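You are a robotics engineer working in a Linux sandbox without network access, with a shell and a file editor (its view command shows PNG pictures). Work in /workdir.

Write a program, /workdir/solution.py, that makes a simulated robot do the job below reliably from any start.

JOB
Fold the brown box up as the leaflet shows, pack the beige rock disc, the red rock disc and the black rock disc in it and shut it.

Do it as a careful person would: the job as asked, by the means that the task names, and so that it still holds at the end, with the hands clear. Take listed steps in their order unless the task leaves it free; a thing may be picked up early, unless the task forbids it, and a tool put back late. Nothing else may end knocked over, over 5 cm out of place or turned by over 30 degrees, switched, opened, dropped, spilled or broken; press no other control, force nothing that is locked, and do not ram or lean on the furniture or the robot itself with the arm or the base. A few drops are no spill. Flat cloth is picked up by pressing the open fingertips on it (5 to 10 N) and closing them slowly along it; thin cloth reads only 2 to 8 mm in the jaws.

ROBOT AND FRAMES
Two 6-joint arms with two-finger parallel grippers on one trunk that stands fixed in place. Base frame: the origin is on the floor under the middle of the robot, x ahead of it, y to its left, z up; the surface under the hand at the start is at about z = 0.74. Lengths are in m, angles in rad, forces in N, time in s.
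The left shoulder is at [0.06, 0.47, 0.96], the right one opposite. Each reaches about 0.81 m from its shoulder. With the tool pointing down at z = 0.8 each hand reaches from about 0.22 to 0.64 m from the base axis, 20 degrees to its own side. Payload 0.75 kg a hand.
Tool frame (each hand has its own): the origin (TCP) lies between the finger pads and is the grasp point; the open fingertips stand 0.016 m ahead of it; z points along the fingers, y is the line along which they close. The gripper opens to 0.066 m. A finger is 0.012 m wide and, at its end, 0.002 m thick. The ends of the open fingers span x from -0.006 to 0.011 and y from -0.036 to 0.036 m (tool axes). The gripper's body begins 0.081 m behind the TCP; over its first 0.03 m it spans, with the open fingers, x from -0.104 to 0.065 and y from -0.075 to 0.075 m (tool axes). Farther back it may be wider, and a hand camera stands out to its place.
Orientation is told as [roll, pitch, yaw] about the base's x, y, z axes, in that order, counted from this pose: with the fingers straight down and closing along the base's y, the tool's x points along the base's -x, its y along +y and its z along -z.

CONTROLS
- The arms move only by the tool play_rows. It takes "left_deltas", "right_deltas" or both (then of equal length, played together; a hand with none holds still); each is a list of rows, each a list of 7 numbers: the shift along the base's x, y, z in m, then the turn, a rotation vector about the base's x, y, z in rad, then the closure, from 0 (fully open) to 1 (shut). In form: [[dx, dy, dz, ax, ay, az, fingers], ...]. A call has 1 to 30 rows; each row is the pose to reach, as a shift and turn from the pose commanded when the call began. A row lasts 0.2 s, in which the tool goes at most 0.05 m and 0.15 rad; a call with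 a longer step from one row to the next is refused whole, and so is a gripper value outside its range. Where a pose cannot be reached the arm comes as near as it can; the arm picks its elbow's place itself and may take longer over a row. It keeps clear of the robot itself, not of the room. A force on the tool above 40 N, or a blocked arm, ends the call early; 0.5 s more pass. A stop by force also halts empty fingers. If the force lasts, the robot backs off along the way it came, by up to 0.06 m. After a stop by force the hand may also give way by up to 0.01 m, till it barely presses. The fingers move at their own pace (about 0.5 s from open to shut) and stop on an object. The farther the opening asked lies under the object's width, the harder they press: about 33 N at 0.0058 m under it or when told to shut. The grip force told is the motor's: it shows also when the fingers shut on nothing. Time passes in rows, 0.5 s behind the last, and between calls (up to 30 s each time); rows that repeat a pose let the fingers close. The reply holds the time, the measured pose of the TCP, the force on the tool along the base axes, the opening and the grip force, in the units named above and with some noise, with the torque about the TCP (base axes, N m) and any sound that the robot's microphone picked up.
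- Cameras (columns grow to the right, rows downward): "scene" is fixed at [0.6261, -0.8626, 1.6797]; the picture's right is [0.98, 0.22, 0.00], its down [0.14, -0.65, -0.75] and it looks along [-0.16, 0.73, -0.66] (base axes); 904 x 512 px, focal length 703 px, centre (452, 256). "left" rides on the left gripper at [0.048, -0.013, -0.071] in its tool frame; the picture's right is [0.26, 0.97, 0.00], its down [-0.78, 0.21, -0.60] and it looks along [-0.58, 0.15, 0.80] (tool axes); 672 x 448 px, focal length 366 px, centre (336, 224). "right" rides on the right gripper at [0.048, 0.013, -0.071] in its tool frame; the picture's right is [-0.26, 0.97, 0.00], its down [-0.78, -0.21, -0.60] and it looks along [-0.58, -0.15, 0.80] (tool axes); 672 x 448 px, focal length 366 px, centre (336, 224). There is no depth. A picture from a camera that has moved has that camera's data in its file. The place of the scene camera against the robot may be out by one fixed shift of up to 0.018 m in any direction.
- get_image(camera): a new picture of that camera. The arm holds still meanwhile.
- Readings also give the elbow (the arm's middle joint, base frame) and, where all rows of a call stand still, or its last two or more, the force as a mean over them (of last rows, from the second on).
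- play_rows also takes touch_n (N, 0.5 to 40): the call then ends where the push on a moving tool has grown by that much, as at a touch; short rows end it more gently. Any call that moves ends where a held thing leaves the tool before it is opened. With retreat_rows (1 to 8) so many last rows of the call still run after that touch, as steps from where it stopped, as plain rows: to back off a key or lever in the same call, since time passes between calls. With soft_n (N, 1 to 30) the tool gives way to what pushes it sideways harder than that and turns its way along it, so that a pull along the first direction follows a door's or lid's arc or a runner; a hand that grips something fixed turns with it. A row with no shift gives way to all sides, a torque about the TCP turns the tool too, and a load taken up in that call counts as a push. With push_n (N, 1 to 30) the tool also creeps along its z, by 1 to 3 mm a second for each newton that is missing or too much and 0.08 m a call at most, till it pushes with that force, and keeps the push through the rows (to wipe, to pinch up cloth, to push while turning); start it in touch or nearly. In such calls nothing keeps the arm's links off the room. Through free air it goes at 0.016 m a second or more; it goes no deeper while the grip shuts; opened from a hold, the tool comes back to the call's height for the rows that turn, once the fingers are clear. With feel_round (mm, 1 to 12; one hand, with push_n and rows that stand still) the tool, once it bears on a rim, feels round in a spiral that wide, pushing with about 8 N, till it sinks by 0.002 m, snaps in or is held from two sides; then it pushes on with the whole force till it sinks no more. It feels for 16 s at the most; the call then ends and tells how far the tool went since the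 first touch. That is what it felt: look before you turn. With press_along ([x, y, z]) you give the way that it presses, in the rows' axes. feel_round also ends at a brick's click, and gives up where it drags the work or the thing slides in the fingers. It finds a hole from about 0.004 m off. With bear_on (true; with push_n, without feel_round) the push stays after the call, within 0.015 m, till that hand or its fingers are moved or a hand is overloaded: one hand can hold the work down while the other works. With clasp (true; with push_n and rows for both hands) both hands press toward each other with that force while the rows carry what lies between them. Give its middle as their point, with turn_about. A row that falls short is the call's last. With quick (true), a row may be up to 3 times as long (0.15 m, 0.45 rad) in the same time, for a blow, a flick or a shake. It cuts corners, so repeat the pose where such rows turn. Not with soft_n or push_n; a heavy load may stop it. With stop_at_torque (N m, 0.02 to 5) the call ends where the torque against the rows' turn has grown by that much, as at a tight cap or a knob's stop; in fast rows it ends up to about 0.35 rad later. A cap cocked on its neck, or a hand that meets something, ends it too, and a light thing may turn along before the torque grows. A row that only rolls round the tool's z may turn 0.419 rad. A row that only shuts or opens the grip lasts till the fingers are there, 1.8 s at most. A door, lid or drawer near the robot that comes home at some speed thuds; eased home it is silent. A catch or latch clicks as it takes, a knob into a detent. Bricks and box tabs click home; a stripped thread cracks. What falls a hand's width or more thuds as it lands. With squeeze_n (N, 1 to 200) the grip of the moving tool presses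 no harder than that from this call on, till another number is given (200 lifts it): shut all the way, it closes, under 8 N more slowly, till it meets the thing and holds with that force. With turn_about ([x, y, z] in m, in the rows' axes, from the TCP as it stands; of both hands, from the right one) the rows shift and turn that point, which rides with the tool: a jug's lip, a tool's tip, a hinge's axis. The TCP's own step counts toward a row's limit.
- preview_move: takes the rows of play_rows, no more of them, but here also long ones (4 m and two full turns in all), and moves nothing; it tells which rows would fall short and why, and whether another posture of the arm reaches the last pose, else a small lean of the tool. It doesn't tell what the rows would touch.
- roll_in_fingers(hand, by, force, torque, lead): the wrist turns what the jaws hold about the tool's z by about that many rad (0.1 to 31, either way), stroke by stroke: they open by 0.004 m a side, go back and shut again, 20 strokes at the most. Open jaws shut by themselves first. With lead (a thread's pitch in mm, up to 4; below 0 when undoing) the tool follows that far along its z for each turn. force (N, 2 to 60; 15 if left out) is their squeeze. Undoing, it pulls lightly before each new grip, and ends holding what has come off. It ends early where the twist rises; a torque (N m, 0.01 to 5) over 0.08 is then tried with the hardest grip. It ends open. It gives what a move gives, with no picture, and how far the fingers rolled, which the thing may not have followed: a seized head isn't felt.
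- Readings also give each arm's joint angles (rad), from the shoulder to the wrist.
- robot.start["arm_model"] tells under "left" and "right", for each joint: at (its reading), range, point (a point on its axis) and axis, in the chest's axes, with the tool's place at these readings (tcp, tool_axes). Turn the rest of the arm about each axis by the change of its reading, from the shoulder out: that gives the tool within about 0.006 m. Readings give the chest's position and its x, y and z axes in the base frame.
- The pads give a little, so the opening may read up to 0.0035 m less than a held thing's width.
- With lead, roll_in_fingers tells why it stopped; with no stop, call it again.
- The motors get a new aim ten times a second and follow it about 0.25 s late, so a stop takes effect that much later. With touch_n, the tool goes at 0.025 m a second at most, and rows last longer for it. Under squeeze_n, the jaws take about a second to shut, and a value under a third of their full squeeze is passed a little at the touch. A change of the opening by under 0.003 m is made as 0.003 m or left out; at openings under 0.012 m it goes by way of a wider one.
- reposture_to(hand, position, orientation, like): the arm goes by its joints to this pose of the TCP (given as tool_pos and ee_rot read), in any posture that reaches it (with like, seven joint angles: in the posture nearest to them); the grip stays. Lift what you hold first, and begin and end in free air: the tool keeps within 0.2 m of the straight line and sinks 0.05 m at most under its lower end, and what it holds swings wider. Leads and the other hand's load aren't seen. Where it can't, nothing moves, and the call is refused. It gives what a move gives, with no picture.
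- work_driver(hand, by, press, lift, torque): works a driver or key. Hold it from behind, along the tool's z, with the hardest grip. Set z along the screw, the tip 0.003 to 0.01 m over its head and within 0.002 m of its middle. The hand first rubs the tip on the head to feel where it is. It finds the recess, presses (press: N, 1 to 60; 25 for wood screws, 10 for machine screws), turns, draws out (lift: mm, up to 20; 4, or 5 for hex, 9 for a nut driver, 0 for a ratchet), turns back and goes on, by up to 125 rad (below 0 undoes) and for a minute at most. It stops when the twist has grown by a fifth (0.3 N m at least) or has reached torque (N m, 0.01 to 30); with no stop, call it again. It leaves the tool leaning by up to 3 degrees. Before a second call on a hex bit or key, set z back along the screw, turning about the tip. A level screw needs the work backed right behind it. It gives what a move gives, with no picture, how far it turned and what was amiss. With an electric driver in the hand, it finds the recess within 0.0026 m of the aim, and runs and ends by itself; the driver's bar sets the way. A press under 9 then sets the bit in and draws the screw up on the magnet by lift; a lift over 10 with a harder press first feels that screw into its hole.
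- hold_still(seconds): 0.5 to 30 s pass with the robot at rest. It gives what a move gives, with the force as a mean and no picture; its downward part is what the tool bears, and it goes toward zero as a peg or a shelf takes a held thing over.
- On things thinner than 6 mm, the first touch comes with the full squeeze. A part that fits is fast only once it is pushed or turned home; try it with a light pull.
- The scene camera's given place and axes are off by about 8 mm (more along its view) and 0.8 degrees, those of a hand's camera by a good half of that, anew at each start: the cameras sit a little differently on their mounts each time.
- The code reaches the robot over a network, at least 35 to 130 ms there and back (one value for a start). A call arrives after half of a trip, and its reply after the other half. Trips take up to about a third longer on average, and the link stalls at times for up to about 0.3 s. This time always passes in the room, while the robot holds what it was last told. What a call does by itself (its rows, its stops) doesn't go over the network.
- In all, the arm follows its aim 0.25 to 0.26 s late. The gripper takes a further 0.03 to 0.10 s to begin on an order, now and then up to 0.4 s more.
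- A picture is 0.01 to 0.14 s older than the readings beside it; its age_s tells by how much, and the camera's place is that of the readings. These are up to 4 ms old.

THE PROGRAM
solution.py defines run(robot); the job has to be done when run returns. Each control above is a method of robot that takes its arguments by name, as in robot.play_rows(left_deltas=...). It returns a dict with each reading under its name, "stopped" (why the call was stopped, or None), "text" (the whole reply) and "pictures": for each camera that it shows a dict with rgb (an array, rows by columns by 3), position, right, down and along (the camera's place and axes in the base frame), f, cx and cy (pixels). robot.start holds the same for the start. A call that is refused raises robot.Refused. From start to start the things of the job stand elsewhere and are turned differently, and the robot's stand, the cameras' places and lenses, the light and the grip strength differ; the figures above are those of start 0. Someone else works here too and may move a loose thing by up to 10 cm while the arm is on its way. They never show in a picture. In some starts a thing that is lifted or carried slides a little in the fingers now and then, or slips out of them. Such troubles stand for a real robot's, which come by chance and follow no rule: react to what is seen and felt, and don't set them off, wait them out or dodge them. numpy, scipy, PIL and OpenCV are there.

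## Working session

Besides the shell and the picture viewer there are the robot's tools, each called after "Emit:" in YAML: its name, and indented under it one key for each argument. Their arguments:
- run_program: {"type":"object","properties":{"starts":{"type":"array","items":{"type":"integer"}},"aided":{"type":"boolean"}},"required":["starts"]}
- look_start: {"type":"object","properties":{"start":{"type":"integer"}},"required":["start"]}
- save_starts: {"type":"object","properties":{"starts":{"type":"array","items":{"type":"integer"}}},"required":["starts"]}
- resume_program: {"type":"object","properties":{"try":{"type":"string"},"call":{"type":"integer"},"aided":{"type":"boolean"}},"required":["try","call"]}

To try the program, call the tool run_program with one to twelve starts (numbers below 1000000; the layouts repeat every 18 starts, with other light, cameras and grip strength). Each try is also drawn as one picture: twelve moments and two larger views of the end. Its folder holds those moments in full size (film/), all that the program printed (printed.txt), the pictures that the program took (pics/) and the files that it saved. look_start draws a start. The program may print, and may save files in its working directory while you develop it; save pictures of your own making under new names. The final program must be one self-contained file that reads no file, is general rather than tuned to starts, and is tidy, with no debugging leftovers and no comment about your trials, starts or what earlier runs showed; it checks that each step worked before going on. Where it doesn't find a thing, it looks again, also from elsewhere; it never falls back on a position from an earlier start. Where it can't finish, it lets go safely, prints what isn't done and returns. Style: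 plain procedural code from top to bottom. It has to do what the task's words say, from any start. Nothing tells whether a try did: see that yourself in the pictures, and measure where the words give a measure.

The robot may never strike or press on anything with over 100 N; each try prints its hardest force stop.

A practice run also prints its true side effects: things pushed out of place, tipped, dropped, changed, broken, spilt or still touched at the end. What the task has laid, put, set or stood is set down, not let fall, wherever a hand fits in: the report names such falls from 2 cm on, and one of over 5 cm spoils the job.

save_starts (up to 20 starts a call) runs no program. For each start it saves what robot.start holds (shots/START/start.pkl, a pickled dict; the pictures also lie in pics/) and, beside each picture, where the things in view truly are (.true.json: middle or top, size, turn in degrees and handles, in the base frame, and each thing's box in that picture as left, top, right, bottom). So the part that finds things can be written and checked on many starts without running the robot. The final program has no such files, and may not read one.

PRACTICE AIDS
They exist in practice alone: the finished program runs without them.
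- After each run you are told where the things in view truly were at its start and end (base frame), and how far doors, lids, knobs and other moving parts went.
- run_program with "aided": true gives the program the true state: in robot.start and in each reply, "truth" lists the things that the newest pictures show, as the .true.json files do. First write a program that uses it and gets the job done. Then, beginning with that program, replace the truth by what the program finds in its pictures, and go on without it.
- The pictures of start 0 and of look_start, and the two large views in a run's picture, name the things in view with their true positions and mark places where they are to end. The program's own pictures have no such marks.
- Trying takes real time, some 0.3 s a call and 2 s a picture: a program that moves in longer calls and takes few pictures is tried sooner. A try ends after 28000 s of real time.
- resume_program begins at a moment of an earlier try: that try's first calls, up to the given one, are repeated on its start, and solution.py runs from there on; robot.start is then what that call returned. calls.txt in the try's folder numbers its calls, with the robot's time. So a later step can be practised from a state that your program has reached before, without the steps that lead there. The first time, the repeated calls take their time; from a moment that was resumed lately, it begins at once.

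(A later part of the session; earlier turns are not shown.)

```bash
cd /workdir; ls runs | tr '\n' ' '; for n in 007 035 047 059 060 063 065 066 067 069 075 079; do echo "=== $n"; cat runs/${n}_start17/solution.py; done
```

```text
002_start17 003_start17 004_start0 004_start17 004_start3 005_start17 006_start17 007_start17 008_start17 009_start17 010_start17 011_start17 012_start17 013_start17 014_start17 015_start17 016_start17 017_start17 018_start17 019_start17 020_start17 021_start17 022_start17 023_start17 024_start17 025_start17 026_start17 027_start17 028_start17 029_start17 030_start17 031_start17 032_start17 033_start17 034_start17 035_start17 036_start17 037_start17 038_start17 039_start17 040_start17 041_start17 042_start17 043_start17 044_start17 045_start17 046_start17 047_start17 048_start17 049_start17 050_start17 051_start17 052_start17 053_start17 054_start17 055_start17 056_start17 057_start17 058_start17 059_start17 060_start17 061_start17 062_start17 063_start17 064_start17 065_start17 066_start17 067_start17 068_start17 069_start17 070_start17 071_start17 072_start17 073_start17 074_start17 075_start17 076_start17 077_start17 078_start17 079_start17 === 007
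import sys; sys.path.insert(0,'/workdir/dev')
from lib import *
def show(h,tag='',cam='scene',y=0):
    print(tag,h,'tip',np.round(tipB(h,y)*1e3,1),'err',np.round(Rz(-S['box'][2])@err(h)*1e3,1),'F',np.round(Rz(-S['box'][2])@S['last'][h+'_ft_force'],1))
    if cam: return true_state(picture(cam))
def run(robot):
    start(robot); survey(6); save('cal')
    RL=axes(lean(0,25),hdir(0)); RR=axes(lean(180,40),hdir(0))
    print(aik('left',*at([-0.03,0,0],RL)),aik('right',*at([0.15,-0.02,0],RR)),aik('right',*at([0.15,-0.02,0],axes(lean(180,40),hdir(180)))))
    go('left',at([-0.03,0,0.08],RL),1); go('left',at([-0.03,0,0.015],RL)); print(settle('left'))
    go('left',at([-0.03,0,-0.002],RL),step=0.006); show('left')
    if abs(aik('right',*at([0.15,-0.02,0],RR))[0][5])>2: RR=axes(lean(180,40),hdir(180))
    go('right',at([0.155,-0.02,0.1],RR),1); go('right',at([0.155,-0.02,0.012],RR)); print(settle('right'))
    go('right',at([0.155,-0.02,-0.002],RR),step=0.006); show('right')
    save('down')
    for x in (0.145,0.14,0.135,0.13,0.125):
        go('right',at([x,-0.02,-0.001],RR),step=0.005); show('right')
=== 035
import sys; sys.path.insert(0,'/workdir/dev')
from ops import *
def job():
    for h in HANDS: sync(h); S['bias'][h]*=0
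    print(angles()); A=np.array([0.368,0.13,np.radians(-32)])
    for k in range(3):
        if np.linalg.norm((S['box']-A)*[1,1,0.15])>0.008: drag(A)
    travel('left',(PARK['left'],R0)); angles()
    hold('right',[0.015,-0.125],115,48); print(angles(),S['box']); save('held')
    for side in ('left','right'):
        th=fold('left',side,140,15,5); save(side+'1'); sweep('left',side,th)
    save('sides')
def run(robot):
    start(robot,'/workdir/runs/007_start17/cal.pkl'); guarded(job)
=== 047
import sys; sys.path.insert(0,'/workdir/dev')
from ops import *
def job():
    angles()
    for side in ('right','left'): crease('left',side,74)
    save('creased')
    for side,end in (('left','back'),('right','back'),('left','front'),('right','front')):
        ear('left',side,end,158,S['true'].get(side+' '+end+' ear',0))
    travel('left',(PARK['left'],R0)); unhold('right'); print(angles(),S['box']); save('ears')
def run(robot):
    start(robot,'/workdir/runs/035_start17/sides.pkl'); guarded(job)
=== 059
import sys; sys.path.insert(0,'/workdir/dev')
from ops import *
X=0.03; PSI=27
def under():
    h='right'; W=[low(p) for p in [(-175,14,50),(-165,10,50),LIFT[0]]]; travel(h,yz_pose(X,*W[0],1,PSI),1-26/66); learn(h); trim(h); trace(h,W,(2,),X,1,PSI,cam=None,squeeze_n=20)
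def job():
    h='right'; angles(); hold('right',[0.015,-0.125],115,48); print(angles(),S['true'])
    for side,end,g in (('left','back',168),('right','back',168),('left','front',163),('right','front',163)):
        tuck('left',side,end,g,S['true'].get(side+' '+end+' ear',0))
    travel('left',(PARK['left'],R0)); unhold('right'); print(angles(),S['box']); save('ears')
    carry2('left',np.array([0.335,0.08,np.radians(-35)]),under)
    hold('left',[-0.015,0.026],-80,25,0.04,18,None); print(angles(),S['box']); save('held')
    W=[low(p) for p in LIFT]; trace2(h,W+[low(p) for p in [(-90,66,42),(-112,52,45),(-135,36,45),(-150,25,45)]],(3,5,7,11),X,1,PSI,squeeze_n=20); save('lifted')
    trace2(h,[low((-150,25,45)),(-142,32,45,25)]+ROLL4,(7,9,10,11,12,13,14,15,16,17),X,1,PSI,[0]*10+[3,8,10,12,14,16,20,22],squeeze_n=20); save('rolled')
    drive({'right':[Step(S['aim'][h],0.5)]*4},squeeze_n=200); yzrep('right',1,'open','right')
def run(robot):
    start(robot,'/workdir/runs/047_start17/ears.pkl'); guarded(job)
=== 060
import sys; sys.path.insert(0,'/workdir/dev')
from ops import *
X=0.03; PSI=27
def under():
    h='right'; W=[low(p,60) for p in [(-180,16,50),(-165,12,50),(-145,9,50)]]; travel(h,yz_pose(X,*W[0],1,PSI),1-60/66); learn(h); trim(h); trace(h,W,(2,),X,1,PSI,cam=None,squeeze_n=20)
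def job():
    h='right'; angles()
    carry2('left',np.array([0.335,0.08,np.radians(-35)]),under)
    hold('left',[-0.015,0.026],-80,25,0.04,18,None); print(angles(),S['box']); save('held')
    W=[low(p,w) for p,w in zip(LIFT,(60,56,45,35,26,26,26,26))]; trace2(h,W+[low(p) for p in [(-90,66,42),(-112,52,45),(-135,36,45),(-150,25,45)]],(3,5,7,11),X,1,PSI,squeeze_n=20); save('lifted')
    trace2(h,[low((-150,25,45)),(-142,32,45,25)]+ROLL4,(7,9,10,11,12,13,14,15,16,17),X,1,PSI,[0]*10+[3,8,10,12,14,16,20,22],squeeze_n=20); save('rolled')
    drive({'right':[Step(S['aim'][h],0.5)]*4},squeeze_n=200); yzrep('right',1,'open','right')
def run(robot):
    start(robot,'/workdir/runs/059_start17/ears.pkl'); guarded(job)
=== 063
import sys; sys.path.insert(0,'/workdir/dev')
from ops import *
X=0.022; PSI=27
def via(y,z,zA=11,Y=-62.8): return (y,z,np.degrees(np.arctan2(z-zA,y-Y)),np.hypot(z-zA,y-Y))
def job():
    h='right'; angles()
    W=[low((-150,25,45)),low((-172,38,45)),low((-190,30,45)),(-170,20,45,0),(-140,18,47,0),(-127,30,47,0),(-116,48,46,20)]+ROLL4[2:8]+[(-24,53,44,59),via(-21,44),via(-22,30),via(-28,20),via(-37,14)]
    trace2(h,W,(14,17),X,1,PSI,squeeze_n=12); call('hold_still',seconds=10); save('stroke')
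    W=[via(-37,14),via(-28,20),via(-22,30),via(-21,41),via(-13,40),via(-9,38),pivot(11,26,56),pivot(11,18,50),pivot(11,10,42),pivot(11,5,32),pivot(11,4,20),pivot(11,2,10.5)]
    trace2(h,W,(3,5,6,7,8,9,10,11),X,1,PSI,squeeze_n=15); save('rolled')
    trace2(h,[pivot(11,2,10.5),pivot(10,0,9.5),pivot(8,0,9.5),pivot(6,0,9.5)],(1,2,3),X,1,PSI,[0,4,10,16],squeeze_n=15)
    drive({'right':[Step(S['aim'][h],0.5)]*4},squeeze_n=200); yzrep('right',1,'open','right')
def run(robot):
    start(robot,'/workdir/runs/060_start17/lifted.pkl'); guarded(job)
=== 065
import sys; sys.path.insert(0,'/workdir/dev')
from ops import *
X=0.022; PSI=27
def via(y,z,zA=11,Y=-62.8): return (y,z,np.degrees(np.arctan2(z-zA,y-Y)),np.hypot(z-zA,y-Y))
def job():
    h='right'; angles()
    W=[via(-37,14),pivot(12,2,38,-67),pivot(4,0,38,-67),pivot(4,0,29),pivot(4,0,20),pivot(4,0,14),pivot(4,0,8)]
    trace2(h,W,(2,3,4,5,6),X,1,PSI,[0,3,10,6,4,4,4],squeeze_n=200); drive({h:[Step(S['aim'][h],1)]*4}); yzrep(h,1,'shut'); save('rolled')
    drive({'right':[Step(S['aim'][h],0.5)]*4},squeeze_n=200); yzrep('right',1,'open','right')
def run(robot):
    start(robot,'/workdir/runs/063_start17/stroke.pkl'); guarded(job)
=== 066
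import sys; sys.path.insert(0,'/workdir/dev')
from ops import *
X=0.022; PSI=27
def job():
    h='right'; angles(); drive({'left':[Step(S['aim']['left'],None,-UP*12)]*2}); rep('left','hold')
    W=[pivot(4,0,8),pivot(5,0,15,-64.5),pivot(18,0,15,-64.5),pivot(14,0,8,-62),pivot(11,0,8,-62),pivot(9,0,8,-62),pivot(7,0,8,-62)]
    trace2(h,W,(1,2,3,4,5,6),X,1,PSI,[4,0,-3,0,8,16,22],squeeze_n=12); save('rolled')
    drive({'right':[Step(S['aim'][h],0.5)]*4},squeeze_n=200); yzrep('right',1,'open','right')
def run(robot):
    start(robot,'/workdir/runs/065_start17/rolled.pkl'); guarded(job)
=== 067
import sys; sys.path.insert(0,'/workdir/dev')
from ops import *
X=0.022; PSI=27
def job():
    h='right'; Y=lambda y,z,w:yz_pose(X,y,z,0,w,1,PSI)
    drive({h:[Step(Y(-42,z,33),0.5) for z in (8,8,20,35,50,60)]},squeeze_n=200); unhold('left'); print(angles())
    drive({h:[Step(Y(-57,56,0),1)]*4}); trim(h)
    drive({h:[Y(-57,z,0) for z in (52,48,46)]+[Step(Y(-57,46,0),1,-UP*k) for k in (5,10,15,15)]}); yzrep(h,1,'rim')
    drive({h:[Y(-57,z,0) for z in (46,52,58)]+[Step(Y(-44,58,28),1-28/66)]*3+[Y(-44,z,28) for z in (45,32,20,12,12)]}); trim(h)
    G=Y(-53.5,12,9.3); drive({h:[Step(G,1)]*4},squeeze_n=25); yzrep(h,1,'gripped'); save('gripped')
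    G=tool(h); drive({h:[tipped(G,t) for t in [*np.linspace(0,45,12),45]]}); b0=S['box'].copy(); print(angles()); S['box']=b0
    side='left'; l=25; W=lambda s,*k,**kw:wing_pose(side,s,l,*k,**kw)
    (s,)=best('left',[(1,),(-1,)],lambda s:[W(s,0,0,0,45,45),W(s,0,0,0,0,45)]+[W(s,*k) for k in blend([(45,0,0),(91,0,0),(40,65,0),(45,30,0),(45,30,135),(45,30,65)],10)]+[W(s,45,30,65,90)])
    travel('left',W(s,0,0,0,45,45),0.3,0.25); learn('left'); move('left',W(s,0,0,0,0,45),step=0.012); trim('left'); drive({'left':[Step(W(s,0,0,0,0,45),1)]*4},squeeze_n=25); rep('left','wing s%d'%s,cam='left'); S['box']=b0
    ts=[*np.linspace(45,0,16),0]
    drive({h:[tipped(G,t) for t in ts]+[Step(G,None,-UP*k) for k in (5,10)],'left':[W(s,45-t,0,0,0,t) for t in ts]}); rep('left','lowered',cam='scene')
    drive({'left':[W(s,*k,0) for k in blend([(45,0),(91,0),(91,0)],5)]}); call('hold_still',seconds=6); rep('left','back up',cam='scene')
    drive({'left':[W(s,*k,0) for k in blend([(91,0),(40,65),(40,65)],5)]}); call('hold_still',seconds=4); rep('left','lid bent',cam='scene')
    drive({'left':[W(s,*k,0) for k in blend([(40,65),(45,30)],5)]}); wing_roll('left',side,s,l,(45,30),(45,30),135); save('wing1')
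    wing_tuck('left','left',166,S['true']['left lid wing']); save('wing2')
def run(robot):
    start(robot,'/workdir/runs/066_start17/rolled.pkl'); guarded(job)
=== 069
import sys; sys.path.insert(0,'/workdir/dev')
from ops import *
def job():
    angles(); slide('right',np.array([0.315,0.108,np.radians(-35)])); let_go('right')
    hold('right',[0.03,0.008],115,31,0.064,20); print(angles(),S['box']); save('held')
    wing('left','right',120,10); b0=S['box'].copy(); wing_tuck('left','right',166,S['true']['right lid wing']); print('moved',(S['box']-b0)*[1e3,1e3,57.3]); save('wings')
    b0=S['box'].copy(); flap('left'); print('moved',(S['box']-b0)*[1e3,1e3,57.3]); save('flap')
def run(robot):
    start(robot,'/workdir/runs/067_start17/wing2.pkl'); guarded(job)
=== 075
import sys; sys.path.insert(0,'/workdir/dev')
from ops import *
def job():
    angles(); flap_roll('left'); save('flap')
    unhold('right',False); travel('left',(PARK['left'],R0),0,0.15)
    for p,slot in zip([(0.495,-0.156),(0.552,-0.099),(0.608,-0.043)],[(-0.048,0.022),(0.048,0.022),(0,0.012)]): pack('right',np.array(p),slot)
    print(angles()); hold_rim('right'); save('packed'); shut1('left'); save('half')
    b0=S['box'].copy(); sl,sr=sign('left'),sign('right'); f0=S['true']['lid flap']
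    L=lambda *k:lid_pose(sl,-0.015,*k); Rr=lambda y,z:rim_pose(sr,0.04,y,z,34); Q=lambda l,f,off=0,r=23:flap_pose(sr,0.04,90,l,f,r,off,34)
    def say(tag):
        rep('left',tag,cam='scene'); print('     right',(tipB('right')*1e3).round(1),(Rz(-b0[2])@S['last']['right_ft_force']).round(0),((S['box']-b0)*[1e3,1e3,57.3]).round(1)); S['box']=b0.copy()
    drive({'right':[S['aim']['right']]*2+[Rr(-60,53),Rr(-72,56),Rr(-80,65),Rr(-80,75)]})
    drive({'left':[Step(L(*k),None,-UP*2) for k in blend([(90,56,-25,22),(90,67,-25,28),(90,67,-25,28)],3)]}); say('67')
    drive({'right':[Q(66,f0,o) for o in (8,4,1,0)]}); say('touch')
    for l,f in ((68,f0+15),(69,95),(70,108),(74,108)):
        drive({'right':[Step(Q(l,f),None,dirB([0,4,0]))]*3,'left':[Step(L(90,l,-25,28),None,dirB([0,-1,-2]))]}); say('push %d %d'%(l,f))
    drive({'left':[Step(L(*k),None,dirB([0,-2,-4])) for k in blend([(90,74,-25,28),(90,81,-25,28),(90,81,-25,28)],3)]}); say('81')
    drive({'right':[Rr(-55,55),Rr(-65,56),Rr(-80,62),Rr(-100,85)]}); say('off')
    drive({'left':[Step(L(*k),None,-UP*4) for k in blend([(90,81,-25,28),(90,90,-25,28),(90,90,-25,28)],3)]}); say('90')
    drive({'left':[Step(L(90,90,-25,28),None,-UP*12)]*4}); say('pressed')
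    h='left'; p,R=S['aim'][h]; drive({h:[Step((p,R))]*2+between((p,R),(p+UP*0.08,R),0.012)}); print(angles()); call('hold_still',seconds=10); print(angles())
def run(robot):
    start(robot,'/workdir/runs/069_start17/wings.pkl'); guarded(job)
=== 079
import sys; sys.path.insert(0,'/workdir/dev')
from ops import *
def job():
    angles(); b0=S['box'].copy(); sl,sr=sign('left'),sign('right'); f0=S['true']['lid flap']
    L=lambda l,c=26,t=-35:lid_pose(sl,-0.015,90,l,t,c); Rr=lambda y,z,t=20:rim_pose(sr,0.04,y,z,t)
    def say(tag):
        rep('left',tag,cam='scene'); print('     right',(tipB('right')*1e3).round(1),(Rz(-b0[2])@S['last']['right_ft_force']).round(0),((S['box']-b0)*[1e3,1e3,57.3]).round(1),np.round(rooms('right',S['aim']['right']),1)); S['box']=b0.copy()
    drive({'right':[S['aim']['right']]*2+[Rr(-60,53,34),Rr(-72,57,33),Rr(-84,60,30)]})
    drive({'left':[Step(L(*k),None,-UP*2) for k in blend([(56,22,-25),(65,24,-35),(65,24,-35)],2)],'right':[Rr(-84,60,t) for t in (28,26,24,22,20)]}); learn('right'); say('65')
    for a,b in (((-84,60),(-66,55)),((-66,55),(-52,50))):
        drive({'right':[Step(Rr(*p),None,dirB([0,4,0])) for p in blend([a,b,b],3)],'left':[Step(L(65,24),None,dirB([0,-1.5,-3]))]}); say('push %s'%(b,))
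    drive({'left':[Step(L(l),None,dirB([0,-1.5,-4])) for l in (67,69,71,73,75,77,77)]}); say('77')
    drive({'right':[Rr(-57,51),Rr(-65,53),Rr(-80,60),Rr(-100,85)]}); say('off')
    drive({'left':[Step(L(l),None,-UP*5) for l in (79,81,83,85,87,90,90)]}); say('90')
    drive({'left':[Step(L(90),None,-UP*12)]*4}); say('pressed')
    h='left'; p,R=S['aim'][h]; drive({h:[Step((p,R))]*2+between((p,R),(p+UP*0.08,R),0.012)}); print(angles()); call('hold_still',seconds=10); print(angles())
def run(robot):
    start(robot,'/workdir/runs/075_start17/half.pkl'); guarded(job)
```

```bash
cd /workdir; ls v | head -80; ls runs/079_start17 runs/079_start17/pics runs/079_start17/film; cat last.sh; ls shots | tr '\n' ' '; ls runs/*/pics/*scene.png | wc -l; cat runs/079_start17/printed.txt | tail -40
```

```text
a.png
b.png
leaf.png
m.png
scenes0.png
scenes1.png
scenes2.png
top0.png
top1.png
runs/079_start17:
calls.txt
film
film.png
log.pkl
pics
printed.txt
solution.py

runs/079_start17/film:
00_744s.png
01_745s.png
02_745s.png
03_749s.png
04_751s.png
05_753s.png
06_757s.png
07_759s.png
08_760s.png
09_763s.png
10_774s.png
11_774s.png

runs/079_start17/pics:
451_scene.json
451_scene.png
452_scene.json
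452_scene.png
455_scene.json
455_scene.png
457_scene.json
457_scene.png
459_scene.json
459_scene.png
461_scene.json
461_scene.png
463_scene.json
463_scene.png
465_scene.json
465_scene.png
467_scene.json
467_scene.png
469_scene.json
469_scene.png
471_scene.json
471_scene.png
#!/bin/sh
cat $(ls -d /workdir/runs/* | tail -1)/printed.txt
0 1 10 11 12 13 14 15 16 17 2 3 4 5 6 7 8 9 744
385 65 in [ 10.7 -16.   79. ] out [-39.2 -15.9  78.8] w 49.9/0N t -0.2 F [ 1. -1.  3.] [ 0. -6. -0. -7.  6. 10.] {'lid': 66.6, 'lid flap': 61.0, 'right lid wing': 86.8}
     right [ 39.2 -85.2  60.2] [ 1. -6.  0.] [0.  0.2 0.2] [10.3  3.4  6.4  8.7  0.9]
387 push (-66, 55) in [ 10.6 -16.4  78. ] out [-39.6 -16.2  78. ] w 50.2/0N t 0.0 F [2. 2. 3.] [-1. -8. -0. -7.  7.  6.] {'lid': 67.5, 'lid flap': 83.6}
     right [ 41.7 -63.   58.8] [ 1. -8.  0.] [0.  0.4 0.4] [9.3 3.6 6.7 8.7 0.4]
389 push (-52, 50) in [  9.5 -17.1  77.5] out [-40.7 -16.8  77.6] w 50.2/0N t 0.1 F [1. 2. 4.] [-3. -8. -2. -7.  7.  6.] {'lid': 69.5, 'lid flap': 108.0, 'back wall': 89.3}
     right [ 39.6 -49.8  53.9] [  1. -10.   0.] [0.  0.4 0.4] [8.5 3.8 7.3 8.8 0.1]
391 77 in [  9.  -22.6  59.8] out [-41.  -22.3  60.1] w 50.0/0N t 0.4 F [-1.  2.  4.] [ 4. -7. -5. -6.  5.  4.] {'lid': 85.9, 'lid flap': 90.9, 'left lid wing': 87.3, 'back wall': 86.3, 'left back ear': 89.3, 'right back ear': 89.2}
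     right [ 39.9 -52.9  53.2] [ 0. -8.  2.] [1.6 2.8 0.8] [8.5 3.8 7.3 8.8 0.3]
393 off in [  9.4 -23.4  59.9] out [-40.8 -22.9  60.1] w 50.2/0N t 0.2 F [0. 2. 4.] [ 2. -7. -5. -8.  7.  6.] {}
     right [  36.1 -101.6   85.9] [-1.  6. -2.] [1.4 2.8 0.9] [11.8  3.6  6.8  8.7  2. ]
395 90 in [  7.2 -25.4  43.2] out [-42.5 -24.6  43.7] w 49.7/0N t 0.5 F [-8.  4. 13.] [ 6. -1. -6.  8. -3. -0.] {'lid': 93.8, 'lid flap': 86.2, 'back wall': 89.6, 'left back ear': 91.4, 'right lid wing': 87.5, 'right back ear': 92.7}
     right [  36.6 -103.9   84.8] [-1.  6. -3.] [1.3 2.8 0.8] [11.8  3.6  6.8  8.7  2.4]
397 pressed in [  7.7 -26.2  43.3] out [-42.  -25.6  43.6] w 49.7/0N t 0.3 F [-6.  3. 22.] [ 4. -1. -6.  5.  1.  2.] {'lid': 92.7, 'lid flap': 87.6, 'back wall': 90.7, 'left back ear': 93.0, 'right back ear': 94.2}
     right [  36.7 -103.8   84.8] [-0.  6. -3.] [1.5 2.8 0.7] [11.8  3.6  6.8  8.7  2.4]
{'lid flap': 86.4, 'back wall': 87.0, 'left back ear': 89.3, 'right back ear': 89.3}
{}
```

View /workdir/start0/pics/000_scene.png

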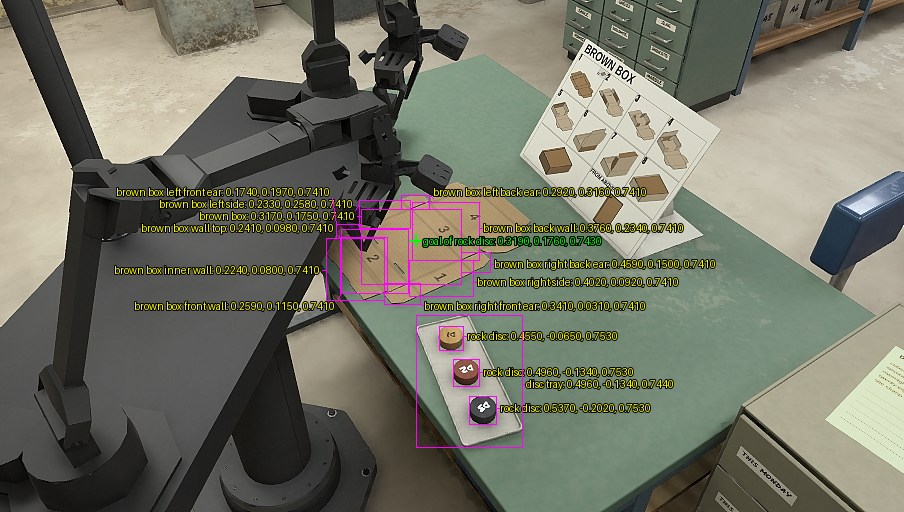

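View /workdir/v/m.png

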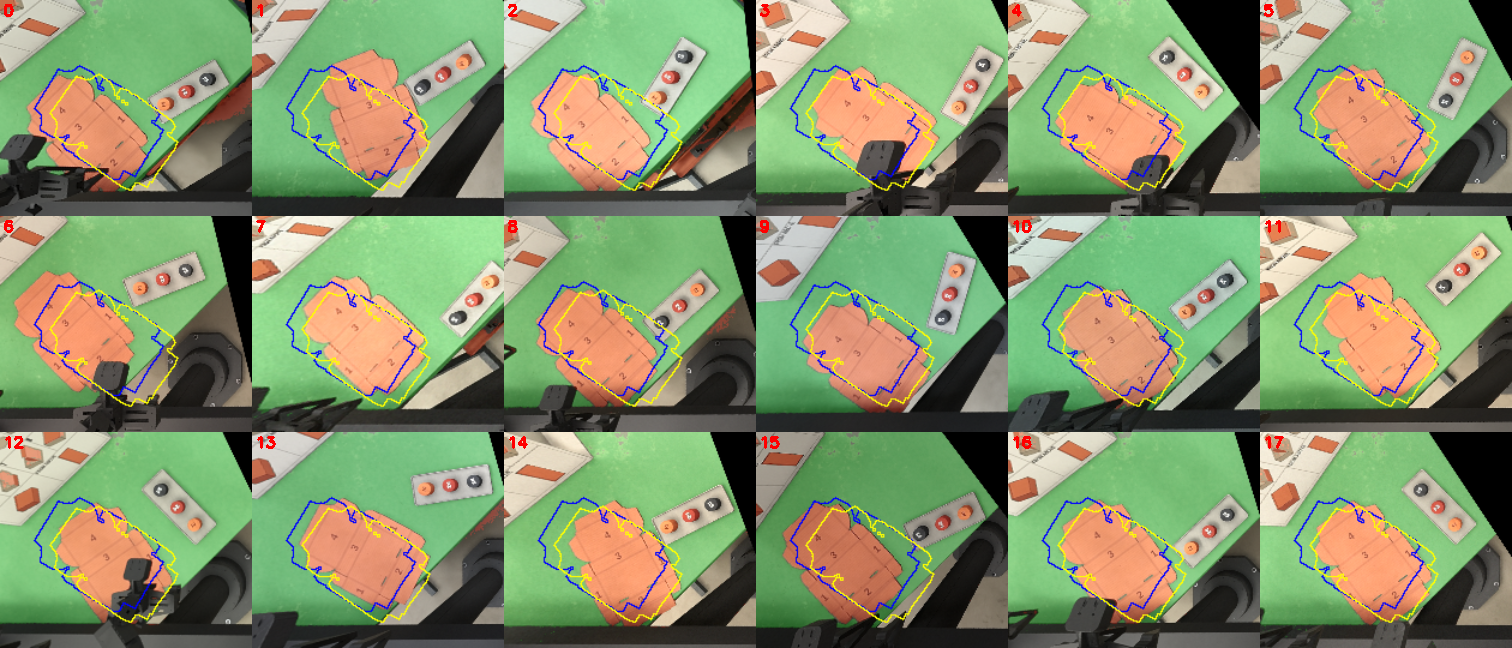

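```bash
cd /workdir; for n in 060 063 065 066 067; do echo "=== $n"; grep -v '^      box' runs/${n}_start17/printed.txt | cut -c1-260; done
```

```text
=== 060
carried [ 0.     -0.0023  0.0024]
[('brown box', [0.336, 0.077, 0.765], 6), ('brown box inner wall', [0.26, -0.031, 0.776], None)]
214 [-106.   55.   50.   60.] up [  28.5 -104.9   56.4] low [  28.3 -143.4   10.3] w 60.0/0N t 50.1 F [ 1. -3.  3.] 
carried [ 0.002  -0.0012  0.0033] {'wall top': 0.8, 'left side': 92.0, 'front wall': 2.4, 'back wall': 1.1}
222 hold s-1 in [ 3.1 29.3  4.2] out [-35.6  22.2   4.4] w 39.4/0N t 0.3 F [-8.  2. 34.] [ -2.   7.  -4.   8.  -2. -16.] 
{'inner wall': 2.3, 'back wall': 0.0, 'wall top': 2.9, 'left back ear': 83.0, 'front wall': 6.3} [ 0.3374  0.0788 -0.6074]
SAVED held t 448.1 calls 223
225 [-102.   67.   48.   35.    0.] up [  26.9 -102.2   64. ] low [  27.1 -126.    37.7] w 35.5/1N t 47.8 F [ 1. -3. -6.] {'inner wall': 7.6, 'wall top': 8.9, 'front wall': 24.0, 'left side': 91.3}
227 [-80.  80.  42.  26.   0.] up [ 26.8 -79.8  79.6] low [ 27.  -99.6  61.9] w 26.6/1N t 41.7 F [ 1. -2. -5.] {'inner wall': 5.7, 'wall top': 7.1, 'front wall': 53.5, 'left front ear': 88.0}
229 [-50.  89.  38.  26.   0.] up [ 26.9 -49.4  90.6] low [ 26.8 -70.1  74.2] w 26.4/0N t 38.4 F [-1. -7.  2.] {'front wall': 79.4}
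231 [-132.   43.   45.   26.    0.] up [  28.4 -129.4   45.1] low [  28.4 -148.    26.5] w 26.3/0N t 45.2 F [-0.  1.  2.] {'inner wall': 0.7, 'wall top': 0.5, 'front wall': 30.3, 'left front ear': 86.5}
SAVED lifted t 461.4 calls 231
234 [-55.  71.  45.  64.   0.] up [ 28.4 -54.8  71.8] low [ 28.2 -98.8  27.7] w 62.3/0N t 45.1 F [ 0. -4.  3.] {'wall top': -0.3, 'inner wall': -0.2, 'front wall': 38.2}
236 [-30.  62.  43.  62.   0.] up [ 28.1 -30.8  60.9] low [ 28.2 -76.5  18.2] w 62.6/1N t 43.0 F [ 0. -8.  2.] {'front wall': 49.6, 'left side': 90.5, 'left front ear': 87.4}
238 [-24.  54.  39.  57.   3.] up [ 29.3 -27.3  51.5] low [ 28.6 -72.6  15.9] w 57.6/2N t 38.2 F [  0. -16.  10.] {'front wall': 55.1}
240 [-22.  45.  32.  48.   8.] up [ 28.8 -26.5  43.4] low [ 28.2 -68.8  18.1] w 49.3/3N t 30.8 F [  1. -22.  20.] {'wall top': -6.2, 'front wall': 66.3, 'inner wall': -5.8, 'left front ear': 88.3}
242 [-24.  35.  22.  41.  10.] up [ 28.7 -29.7  33.4] low [ 28.3 -67.9  19. ] w 40.8/2N t 20.6 F [  1. -14.  18.] {'front wall': 69.6, 'wall top': -3.3, 'inner wall': -2.7}
244 [-29.  26.  11.  34.  12.] up [ 29.  -32.3  25.7] low [ 29.2 -65.6  19.8] w 33.8/3N t 10.0 F [  0. -13.  19.] {'front wall': 77.4}
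246 [-36.  20.   2.  27.  14.] up [ 28.4 -36.9  20.4] low [ 28.9 -65.8  19.5] w 28.9/7N t 1.7 F [ -1. -11.  22.] {'front wall': 80.7, 'inner wall': 0.7}
248 [-43.  18.  -1.  20.  16.] up [ 28.9 -43.3  18.9] low [ 29.3 -65.3  19.3] w 22.1/7N t -0.9 F [  1. -10.  22.] {'front wall': 83.1}
250 [-49.  16.  -1.  14.  20.] up [ 29.3 -48.1  19.1] low [ 29.5 -65.   19.4] w 16.9/9N t -0.8 F [ 2.  1. 31.] {}
252 [-52.  13.  -1.  10.  22.] up [ 29.6 -50.4  19.9] low [ 29.8 -64.2  19.9] w 13.8/12N t -0.2 F [ 1. -6. 35.] {'left back ear': 82.3}
SAVED rolled t 485.8 calls 252
254 open up [ 27.9 -40.   20.6] low [ 28.  -72.9  20.6] w 32.9/1N t -0.1 F [ 1.  1. -2.] {'front wall': 72.1, 'wall top': 7.7, 'inner wall': 4.1}
=== 063
236 [-21.  44.  38.  53.   0.] up [ 18.7 -19.9  51.3] low [ 18.6 -61.8  17.9] w 53.6/1N t 38.6 F [  2. -16.  12.] {'wall top': 67.3, 'inner wall': 18.4, 'front wall': 91.3, 'right front ear': 101.6, 'left back ear': 82.3, 'left side': 90.1}
238 [-37.  14.   7.  26.   0.] up [ 19.2 -34.   21.2] low [ 19.1 -61.2  17.8] w 27.5/8N t 7.1 F [ 0. -8.  7.] {'inner wall': 44.5, 'wall top': 98.1, 'front wall': 90.4, 'right front ear': 91.4, 'right side': 90.4}
SAVED stroke t 493.3 calls 239
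241 [-21.  41.  36.  51.   0.] up [ 19.8 -21.5  42.6] low [ 19.4 -62.4  13.5] w 50.2/3N t 35.4 F [ 1. -1.  1.] {'wall top': 71.6, 'inner wall': 29.6, 'right front ear': 89.6}
243 [-9. 38. 27. 60.  0.] up [ 20.  -11.7  37.4] low [ 20.  -65.2  11. ] w 59.6/2N t 26.2 F [  0. -12.   3.] {'inner wall': 24.6, 'front wall': 67.5, 'wall top': 57.7}
245 [-12.  36.  26.  56.   0.] up [ 20.2 -14.6  34.3] low [ 20.1 -65.5  10.2] w 56.3/2N t 25.4 F [  1. -11.   3.] {}
247 [-15.  26.  18.  50.   0.] up [ 18.7 -17.4  25.2] low [ 18.9 -64.5  10.3] w 49.4/2N t 17.6 F [  1. -11.   3.] {'front wall': 72.1}
249 [-21.  18.  10.  42.   0.] up [ 19.4 -21.5  18. ] low [ 19.8 -64.   10.5] w 43.2/4N t 9.9 F [ -0. -12.   3.] {'front wall': 77.0, 'wall top': 59.3}
251 [-31.  14.   5.  32.   0.] up [ 19.  -26.6  14.1] low [ 19.9 -66.2  10.1] w 39.8/15N t 5.6 F [ -1. -10.  -0.] {'front wall': 74.1, 'inner wall': 30.8, 'wall top': 61.1}
253 [-43.  12.   4.  20.   0.] up [ 18.5 -32.4  11.5] low [ 19.4 -71.8   8.4] w 39.6/14N t 4.6 F [-0. 10. -7.] {'front wall': 67.6, 'inner wall': 36.4, 'wall top': 63.8}
255 [-52.  11.   2.  10.   0.] up [ 18.9 -36.1  10.8] low [ 20.2 -75.    8.6] w 39.0/13N t 3.2 F [-0. -2. -1.] {'front wall': 64.0, 'inner wall': 37.6, 'wall top': 64.7}
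SAVED rolled t 508.9 calls 255
257 [-53.  10.   0.  10.   4.] up [ 18.8 -39.3   9.1] low [ 20.2 -78.    8.7] w 38.8/16N t 0.6 F [ 0. -8.  2.] {'front wall': 60.9, 'inner wall': 38.8, 'wall top': 69.3}
259 [-53.   8.   0.  10.  10.] up [ 18.2 -43.7   5.3] low [ 19.6 -82.5   5.5] w 38.8/16N t -0.2 F [ 1. -8. 14.] {'front wall': 54.5, 'wall top': 76.7}
261 [-53.   6.   0.  10.  16.] up [ 18.7 -43.9   4.6] low [ 20.  -82.7   4.7] w 38.8/16N t -0.2 F [ 1. -5. 23.] {}
263 open up [ 18.2 -41.7   6.9] low [ 19.5 -79.9   6.6] w 38.2/25N t 0.3 F [ 0.  3. -7.] {'front wall': 59.0, 'inner wall': 45.1, 'wall top': 66.1}
=== 065
242 [-29.   4.   0.  38.  10.] up [ 20.2 -28.    5.3] low [ 20.6 -65.9   5.1] w 37.9/0N t 0.3 F [  1. -10.  14.] {'inner wall': 47.4, 'front wall': 89.4}
244 [-34.   4.   0.  29.   6.] up [ 20.6 -29.5   5.2] low [ 20.7 -61.1   4.9] w 31.6/13N t 0.6 F [ 1. 13. -1.] {'inner wall': 48.9, 'front wall': 88.1, 'wall top': 97.0}
246 [-42.   4.   0.  20.   4.] up [ 20.3 -37.5   5. ] low [ 20.7 -60.8   4.6] w 23.3/18N t 0.9 F [ 1. 10.  0.] {'inner wall': 65.5, 'wall top': 93.7}
248 [-48.   4.   0.  14.   4.] up [ 19.9 -44.7   5.3] low [ 20.1 -61.3   5.1] w 16.6/13N t 0.9 F [ 0.  4. -3.] {'inner wall': 92.3, 'wall top': 76.5}
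250 [-54.   4.   0.   8.   4.] up [ 20.7 -52.6   5.4] low [ 20.7 -61.1   5.3] w 8.5/16N t 0.5 F [ 0. 11.  0.] {'front wall': 89.9, 'inner wall': 109.0, 'wall top': 71.1}
252 shut up [ 19.6 -52.1   6.4] low [ 19.6 -60.6   6.4] w 8.5/17N t 0.3 F [ 2.  6. -9.] {}
SAVED rolled t 503.9 calls 252
  >> stopped in row 1 (left hand): the force on the tool passed its limit at 40 N (the readings are from after the stop); the commanded pose is now the measured one []
TROUBLE stopped
=== 066
254 hold in [ 2.7 29.   5. ] out [-36.1  21.9   5. ] w 39.4/0N t -0.1 F [-6.  1. 10.] [ -2.   6.   1.   8.  -2. -11.] 
256 [-50.   5.   0.  15.   0.] up [ 18.6 -46.9  10. ] low [ 18.7 -62.    9.8] w 15.1/0N t 0.6 F [ 0. -6.  1.] {'inner wall': 101.9, 'wall top': 77.0}
258 [-50.  18.   0.  15.  -3.] up [ 18.3 -46.   21.9] low [ 18.3 -61.4  21.8] w 15.4/1N t 0.6 F [ 1. 10. -6.] {'inner wall': 101.0, 'wall top': 77.8}
  >> None ['heard: click, click']
260 [-54.  14.   0.   8.   0.] up [ 18.8 -52.5  19.6] low [ 18.7 -61.9  19.6] w 9.4/5N t 0.5 F [1. 3. 8.] {'inner wall': 99.5, 'wall top': 80.5}
262 [-54.  11.   0.   8.   8.] up [ 18.7 -52.7   9.5] low [ 18.7 -62.1   9.5] w 9.4/4N t 0.0 F [-1. -4.  8.] {'inner wall': 98.8, 'wall top': 81.7}
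264 [-54.   9.   0.   8.  16.] up [ 19.5 -52.2   5.2] low [ 19.5 -61.6   5.2] w 9.4/5N t -0.1 F [-1.  0. 16.] {'left back ear': 81.4}
266 [-54.   7.   0.   8.  22.] up [ 19.4 -52.2   4.4] low [ 19.5 -61.4   4.4] w 9.2/5N t 0.2 F [ 1.  5. 26.] {}
SAVED rolled t 513.2 calls 266
268 open up [ 18.8 -44.9   8.8] low [ 18.6 -78.1   8.8] w 33.2/0N t 0.1 F [-0.  0. -4.] {'inner wall': 96.9}
=== 067
{'inner wall': 97.0}
276 rim up [ 23.5 -55.6  47.7] low [ 23.5 -55.6  47.7] w 0.0/24N t 0.6 F [-0.  5. 20.] {'wall top': 87.6, 'inner wall': 91.4}
282 gripped up [ 23.3 -52.5  11.9] low [ 23.3 -61.   11.9] w 8.5/23N t 0.0 F [ 0. -4.  0.] {'inner wall': 92.4}
SAVED gripped t 535.5 calls 282
{}
288 wing s-1 in [-106.5  127.4  172.6] out [-106.5  128.8  171.2] w 2.0/24N t -45.3 F [-0. -1.  2.] [-4. -5. -7. -7.  5.  2.] {'back wall': -0.8}
290 lowered in [-106.7  150.6   87.9] out [-106.7  152.    86.5] w 2.0/25N t -45.5 F [-4.  1.  1.] [ 10.   0.   0.  10.  -5. -21.] {'wall top': 88.4, 'lid': 12.6, 'left back ear': 82.7, 'back wall': 27.1}
293 back up in [-105.8   61.7  121.8] out [-105.9   63.7  121.9] w 2.0/24N t 1.3 F [-4.  2.  1.] [  7. -12.  11.  10.  -5. -10.] {'lid': 7.1, 'left back ear': 89.1, 'back wall': 84.0}
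296 lid bent in [-105.7   71.   107.6] out [-105.8   72.9  108.1] w 2.0/25N t 14.5 F [-4.  1.  4.] [ -3.   2.   9.   4.  -3. -16.] {'lid': 53.8, 'back wall': 49.4}
300 left wing in [-85.  107.1 111.6] out [-87.1 105.1 112.2] w 3.0/28N t 10.7 F [-10.   4.  -1.] [  5.   3.  -3.  23. -16.  35.] {'left lid wing': 129.5, 'lid': 10.0, 'lid flap': -5.3, 'back wall': 56.7}
   rest {'left lid wing': 69.2, 'back wall': 43.3, 'lid flap': -1.4, 'lid': 19.4}
SAVED wing1 t 585.5 calls 303
309 left wing tuck s-1 psi0 w10.3 in [-79.4 115.3 104.4] out [-79.7 124.4  99.8] w 10.2/2N t -27.2 F [-8.  0.  2.] [ -4.  10. -13.   6.  -4.  -4.] {'left lid wing': 163.4, 'lid': 27.2, 'back wall': 40.7}
   rest {'left lid wing': 86.5, 'lid': 23.4, 'back wall': 39.9}
SAVED wing2 t 600.8 calls 311
```

```bash
cd /workdir; for n in 035 047 059; do echo "=== $n"; grep -v '^      box' runs/${n}_start17/printed.txt | cut -c1-240 | head -42; done; cat dev/dry.py | head -60; python3 -c "
import pickle,numpy as np
L=pickle.load(open('dev/lay.pkl','rb'))
for k,v in L.items(): print(k,v['box'],v['tray'])"
```

```text
=== 035
{}
36 drag in [-148.5  143.9    3.1] out [-171.5  205.8    3. ] w 66.0/0N t -0.1 F [6. 1. 6.] [-13.  -2.   7.  -3.  -3.  -5.] 
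dragged (90, 0) [-0.0346 -0.0084 -0.1995]
40 drag in [-114.1  140.5    3.1] out [-125.7  205.3    3. ] w 65.9/0N t -0.1 F [6. 0. 5.] [-13.  -2.   7.  -3.  -3.  13.] 
dragged (90, 0) [-0.0148 -0.0044 -0.0768]
45 drag in [-113.2  139.2    2.8] out [-117.6  205.1    3.1] w 66.0/0N t 0.3 F [ 3. -2.  9.] [-13.   1.   0.  11.  -8. -12.] 
dragged (90, 0) [-0.0144 -0.0046 -0.079 ]
54 hold s1 in [  38.5 -113.1    6.8] out [  -6.8 -134.3    6.9] w 50.0/0N t 0.1 F [-0. -2. 22.] [  2.  11.   3.  33.  11. -33.] 
{} [ 0.3536  0.1256 -0.6375]
SAVED held t 81.0 calls 55
left from 0 a 17.7+0.6 s -1 psi 0 N 23.0 end [54.5    36.7206  0.0555]
63 top in [-15.7   3.3] out [26.9 34.8] w 53.0/8N t 36.5 F [-11.   3.  27.] [ 1.  2. -7.  4.  9.  1.] {'left side': 55.0}
   rest {'left side': 25.0}
SAVED left1 t 103.6 calls 66
70 swept in [-80.1  13.5] out [-14.1  14.5] w 66.0/1N t 0.9 F [-17.   2.  22.] [ -2.  14. -12.  -1. -19.  14.] {'left side': 141.8, 'left front ear': -9.0, 'left back ear': -9.1}
   moved [ 7.4    -8.     -2.9719]
   rest {'left side': 75.9, 'left front ear': -0.9, 'left back ear': -1.0}
right from 0 a 17.7-5.0 s -1 psi 10 N 30.9 end [50.     36.7706  0.0518]
80 top in [-10.4   4.3] out [26.8 32.3] w 46.6/3N t 37.0 F [ 5. -2.  9.] [ -7. -16.  25. -10. -10.   2.] {'right side': 47.2}
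   rest {'right side': 20.4}
SAVED right1 t 139.7 calls 83
89 swept in [-89.   21.3] out [-24.7  23.4] w 64.3/2N t 1.9 F [4. 1. 4.] [ 3. 24.  0.  4.  9. -2.] {'right side': 136.3, 'right front ear': -1.9, 'right back ear': -2.0}
   moved [0. 0. 0.]
   rest {'right side': 72.7}
SAVED sides t 156.4 calls 91
=== 047
99 creased in [-92.6  14.2] out [-28.2  13.8] w 64.4/2N t -0.4 F [ 5. -1. 16.] [  3. -18.  15.   4.  -5.  -7.] {'right side': 155.1, 'right back ear': -52.6, 'right front ear': -52.2}
   rest {'right side': 91.6, 'right front ear': -23.6, 'right back ear': -23.9}
106 creased in [-89.2  11.1] out [-25.   11.8] w 64.2/1N t 0.6 F [-4. -0. 14.] [ -5. -12. -10.  -3.  12.   4.] {'left side': 161.1, 'left back ear': -74.1, 'left front ear': -73.6}
   rest {'left side': 96.2, 'left back ear': -40.3, 'left front ear': -40.0}
SAVED creased t 203.8 calls 108
117 left back ear s-1 l0.0 in [-86.9  30.1  26.6] out [-84.4  31.3  26.7] w 2.8/18N t 1.8 F [ 7. -1. -5.] [  7.   2.   1.  -7.  -0. -30.] {'left back ear': 151.3, 'left side': 85.6}
   moved [ 0.2     0.     -0.1346]
   rest {'left back ear': 80.8, 'left side': 87.8}
130 right back ear s-1 l0.0 in [83.  29.8 24.5] out [80.2 31.2 24.7] w 3.1/18N t 2.5 F [-7.  2.  2.] [  0.   4. -13.   2.  -3.  62.] {'right back ear': 149.2, 'inner wall': 0.8, 'right side': 83.2, 'front wall': -1.6}
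   moved [ 0.2062 -0.2284  0.1536]
   rest {'front wall': -0.4, 'right back ear': 81.4, 'right side': 86.3}
142 left front ear s1 l0.3 in [-81.5 -36.4  28.9] out [-85.9 -34.1  28.8] w 5.0/18N t -1.2 F [-2.  2.  4.] [-14.   6.   2.  15.   7.  69.] {'left front ear': 141.3, 'left side': 82.3, 'front wall': 0.9}
   moved [-0.0062  0.0284 -0.019 ]
   rest {'front wall': 0.1, 'left front ear': 75.6, 'left side': 88.3}
152 right front ear s1 l0.2 in [ 79.4 -32.5  27.1] out [ 82.8 -30.9  26.9] w 3.8/17N t -1.9 F [ 5. -3. -0.] [ -7.  -4.  10.   0. -19. -47.] {'right front ear': 147.0, 'right side': 82.5}
   moved [ 3.    -1.2   -1.409]
   rest {'right front ear': 78.7, 'right side': 86.1}
{} [ 0.3648  0.1162 -0.7133]
SAVED ears t 324.9 calls 160
=== 059
166 hold s1 in [  37.  -113.     7.1] out [  -8.4 -134.     7.1] w 50.0/0N t -0.0 F [-1.  3. 18.] [ -3.  11.   3.   6.  13. -12.] 
{} {'left side': 88.3, 'left front ear': 75.6, 'left back ear': 80.8, 'right side': 86.1, 'right front ear': 78.7, 'right back ear': 81.4, 'inner wall': 0.8, 'front wall': 0.1}
171 left back ear s-1 psi0 w11.6 in [-101.6   22.6   19. ] out [-89.7  22.9  19. ] w 11.9/0N t 0.1 F [ 6. -0. -2.] [ -3.  -1.   2.   8.   0. -16.] {'left back ear': 168.8, 'inner wall': 0.1}
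   moved [ 1.8 -3.6 -1.3]
   rest {'left back ear': 89.6}
179 right back ear s1 psi0 w11.6 in [88.1 24.6 19.6] out [99.7 24.6 19.6] w 11.6/0N t 0.0 F [-9.  2.  2.] [ 3.  1. -1. -1.  0. -2.] {'right back ear': 170.2, 'right side': 84.3}
   moved [-1.6  0.4  0.5]
   rest {'right back ear': 90.8}
187 left front ear s1 psi0 w15.5 in [-85.1 -24.3  19.3] out [-100.9  -24.3   19.3] w 15.8/0N t -0.1 F [ 5. -1. -3.] [-1.  5. -8.  4.  4.  1.] {'left front ear': 163.3}
   moved [ 1.6 -0.6 -0.5]
   rest {'left front ear': 86.4}
195 right front ear s-1 psi-15 w15.5 in [ 99.9 -27.3  15.4] out [ 85.3 -27.2  15.5] w 14.6/0N t 0.3 F [-9.  0.  1.] [ -5. -14.  16.  -0.  -6.  -7.] {'right front ear': 165.6, 'front wall': -0.9}
   moved [-1.6  1.6  0.5]
   rest {'right front ear': 90.0}
{} [ 0.365  0.114 -0.727]
SAVED ears t 406.0 calls 201
carried [ 0.001  -0.0016  0.0011]
[('brown box', [0.337, 0.077, 0.765], 6), ('brown box inner wall', [0.261, -0.031, 0.778], None)]
211 [-129.   27.   50.   26.] up [  39.2 -132.1   22.1] low [  38.6 -148.7    3.1] w 25.3/0N t 48.8 F [  5. -14.   7.] 
carried [0.013  0.0224 0.0602] {'inner wall': 1.0, 'left side': 91.7, 'wall top': 0.9, 'front wall': 0.2}
221 hold s-1 in [ 4.8 28.5  4. ] out [-34.3  21.1   4.1] w 39.8/0N t 0.1 F [-2.  0. 29.] [ -3.   5.  -3.  -3.   3. -12.] 
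{'left back ear': 86.9} [ 0.348   0.1024 -0.5507]
SAVED held t 447.8 calls 222
224 [-108.   60.   48.   26.    0.] up [  28.2 -104.5   62.5] low [  28.  -121.8   43. ] w 26.0/0N t 48.4 F [ 1.  1. -3.] {}
226 [-80.  80.  42.  26.   0.] up [ 29.9 -75.7  83.1] low [ 29.8 -95.   65.6] w 26.0/0N t 42.2 F [-1. -5.  2.] {}
228 [-50.  89.  38.  26.   0.] up [ 27.7 -46.2  91.5] low [ 27.6 -66.6  75.4] w 26.0/0N t 38.3 F [-1. -6.  1.] {}
230 [-132.   43.   45.   26.    0.] up [  28.7 -128.4   45.7] low [  28.4 -146.7   27.3] w 26.0/0N t 45.2 F [-0.  1.  2.] {'left back ear': 86.1}
SAVED lifted t 462.9 calls 230
233 [-55.  71.  45.  64.   0.] up [ 29.1 -53.2  71.8] low [ 28.6 -97.2  27.7] w 62.3/0N t 45.0 F [ 1. -5.  3.] {}
235 [-30.  62.  43.  62.   0.] up [ 28.2 -27.1  64.5] low [ 27.6 -72.6  21.9] w 62.3/0N t 43.2 F [-0. -4.  2.] {}
237 [-24.  54.  39.  57.   3.] up [ 28.  -23.7  51.8] low [ 27.8 -68.2  16. ] w 57.2/0N t 38.8 F [-0. -6.  3.] {}
239 [-22.  45.  32.  48.   8.] up [ 27.5 -26.   32. ] low [ 27.9 -67.4   7.4] w 48.2/0N t 30.7 F [-1. -6.  2.] {}
241 [-24.  35.  22.  41.  10.] up [ 27.9 -30.2  21.1] low [ 28.1 -69.6   6.3] w 42.1/0N t 20.6 F [-0. -8.  3.] {}
243 [-29.  26.  11.  34.  12.] up [ 29.2 -35.2  11.4] low [ 29.3 -69.5   5.8] w 34.8/0N t 9.3 F [-2. -7.  3.] {}
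245 [-36.  20.   2.  27.  14.] up [ 29.4 -39.    5.7] low [ 29.4 -67.6   5.3] w 28.6/0N t 0.8 F [-1. -8.  6.] {}
247 [-43.  18.  -1.  20.  16.] up [ 29.8 -44.7   4.4] low [ 29.7 -65.7   5. ] w 21.0/2N t -1.4 F [-1. -4.  8.] {}
249 [-49.  16.  -1.  14.  20.] up [ 29.7 -49.1   4.8] low [ 29.7 -63.5   5.1] w 14.4/2N t -1.2 F [ 1. 15.  7.] {}
251 [-52.  13.  -1.  10.  22.] up [ 29.4 -51.4   5.1] low [ 29.4 -62.    5.2] w 10.6/1N t -0.7 F [ 0. 16.  9.] {}
SAVED rolled t 486.1 calls 251
253 open up [ 26.5 -39.7  16.9] low [ 26.5 -73.2  17.2] w 33.5/0N t -0.5 F [ 2. 14. -4.] {}
"""runs solution.job against a stand-in robot that follows its commands exactly"""
import sys,pickle; sys.path[:0]=['/workdir/dev','/workdir']
import ops,lib; from ops import *
import solution
class Dry:
    def __init__(s): s.start=None; s.t=0
    def reply(s):
        r=dict(S['last']); r.update(stopped=None,text='',t=s.t)
        for h in HANDS:
            q=aik(h,*S['aim'][h])[0]-S['cal'][h][:6]; r[h+'_joint angles']=list(np.insert(q,2,0)); r[h+'_ft_force']=[0,0,20]
        return r
    def play_rows(s,**k):
        s.t+=0.2*len(k.get('left_deltas') or k['right_deltas'])+0.5
        m=min(room(h,S['aim'][h]) for h in HANDS if h+'_deltas' in k)
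        if m<0.6: print('   low room',S['n'],{h:np.round(rooms(h,S['aim'][h]),1) for h in HANDS if h+'_deltas' in k})
        return s.reply()
    def hold_still(s,seconds): s.t+=seconds; return s.reply()
    def reposture_to(s,**k): return s.reply()
fake=eval(sys.argv[1]) if len(sys.argv)>1 else {}
def angles(cam=None): S['true'].update(fake if S['n']>int(sys.argv[2] if len(sys.argv)>2 else 0) else {}); return ''
_sl=ops.slide
def slide(h,p): _sl(h,p); S['box']=p
ops.slide=solution.slide=slide
ops.angles=solution.angles=angles; ops.save=solution.save=lambda n:print('SAVE',n,S['last']['t']); solution.guarded=lambda f:f()
solution.run(Dry())
0 [ 0.317       0.175      -0.78539816] {'name': 'disc tray', 'centre': [0.496, -0.134, 0.744], 'size': [0.1, 0.26, 0.008], 'yaw': -149.0, 'tilt': 0, 'foot_top_z': [0.74, 0.748], 'box': [416, 315, 522, 447]}
1 [ 0.372       0.075      -1.20427718] {'name': 'disc tray', 'centre': [0.561, -0.148, 0.744], 'size': [0.1, 0.26, 0.008], 'yaw': 32.0, 'tilt': 0, 'foot_top_z': [0.74, 0.748], 'box': [381, 305, 461, 419]}
2 [ 0.322       0.18       -0.83775804] None
3 [ 0.357       0.063      -0.64577182] {'name': 'disc tray', 'centre': [0.512, -0.225, 0.744], 'size': [0.1, 0.26, 0.008], 'yaw': -120.0, 'tilt': 0, 'foot_top_z': [0.74, 0.748], 'box': [398, 314, 551, 477]}
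4 [ 0.318       0.087      -0.57595865] {'name': 'disc tray', 'centre': [0.552, -0.099, 0.744], 'size': [0.1, 0.26, 0.008], 'yaw': -45.0, 'tilt': 0, 'foot_top_z': [0.74, 0.748], 'box': [388, 385, 627, 498]}
5 [ 0.335      0.1       -0.9424778] None
6 [ 0.382       0.22       -0.80285146] None
7 [ 0.37        0.091      -0.76794487] None
8 [ 0.325       0.159      -0.78539816] None
9 [ 0.294       0.091      -0.62831853] None
10 [ 0.32       0.101     -0.9250245] {'name': 'disc tray', 'centre': [0.535, -0.174, 0.744], 'size': [0.1, 0.26, 0.008], 'yaw': -141.0, 'tilt': 0, 'foot_top_z': [0.74, 0.748], 'box': [410, 314, 507, 438]}
11 [ 0.364       0.066      -0.90757121] None
12 [ 0.314       0.094      -0.95993109] {'name': 'disc tray', 'centre': [0.552, -0.099, 0.744], 'size': [0.1, 0.26, 0.008], 'yaw': -45.0, 'tilt': 0, 'foot_top_z': [0.74, 0.748], 'box': [389, 323, 551, 417]}
13 [ 0.374       0.08       -0.48869219] None
14 [ 0.313       0.075      -1.08210414] None
15 [ 0.329       0.18       -0.82030475] {'name': 'disc tray', 'centre': [0.503, -0.132, 0.744], 'size': [0.1, 0.26, 0.008], 'yaw': 25.0, 'tilt': 0, 'foot_top_z': [0.74, 0.748], 'box': [361, 316, 479, 484]}
16 [ 0.324      0.105     -0.9424778] None
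17 [ 0.323      0.096     -0.9250245] None
```

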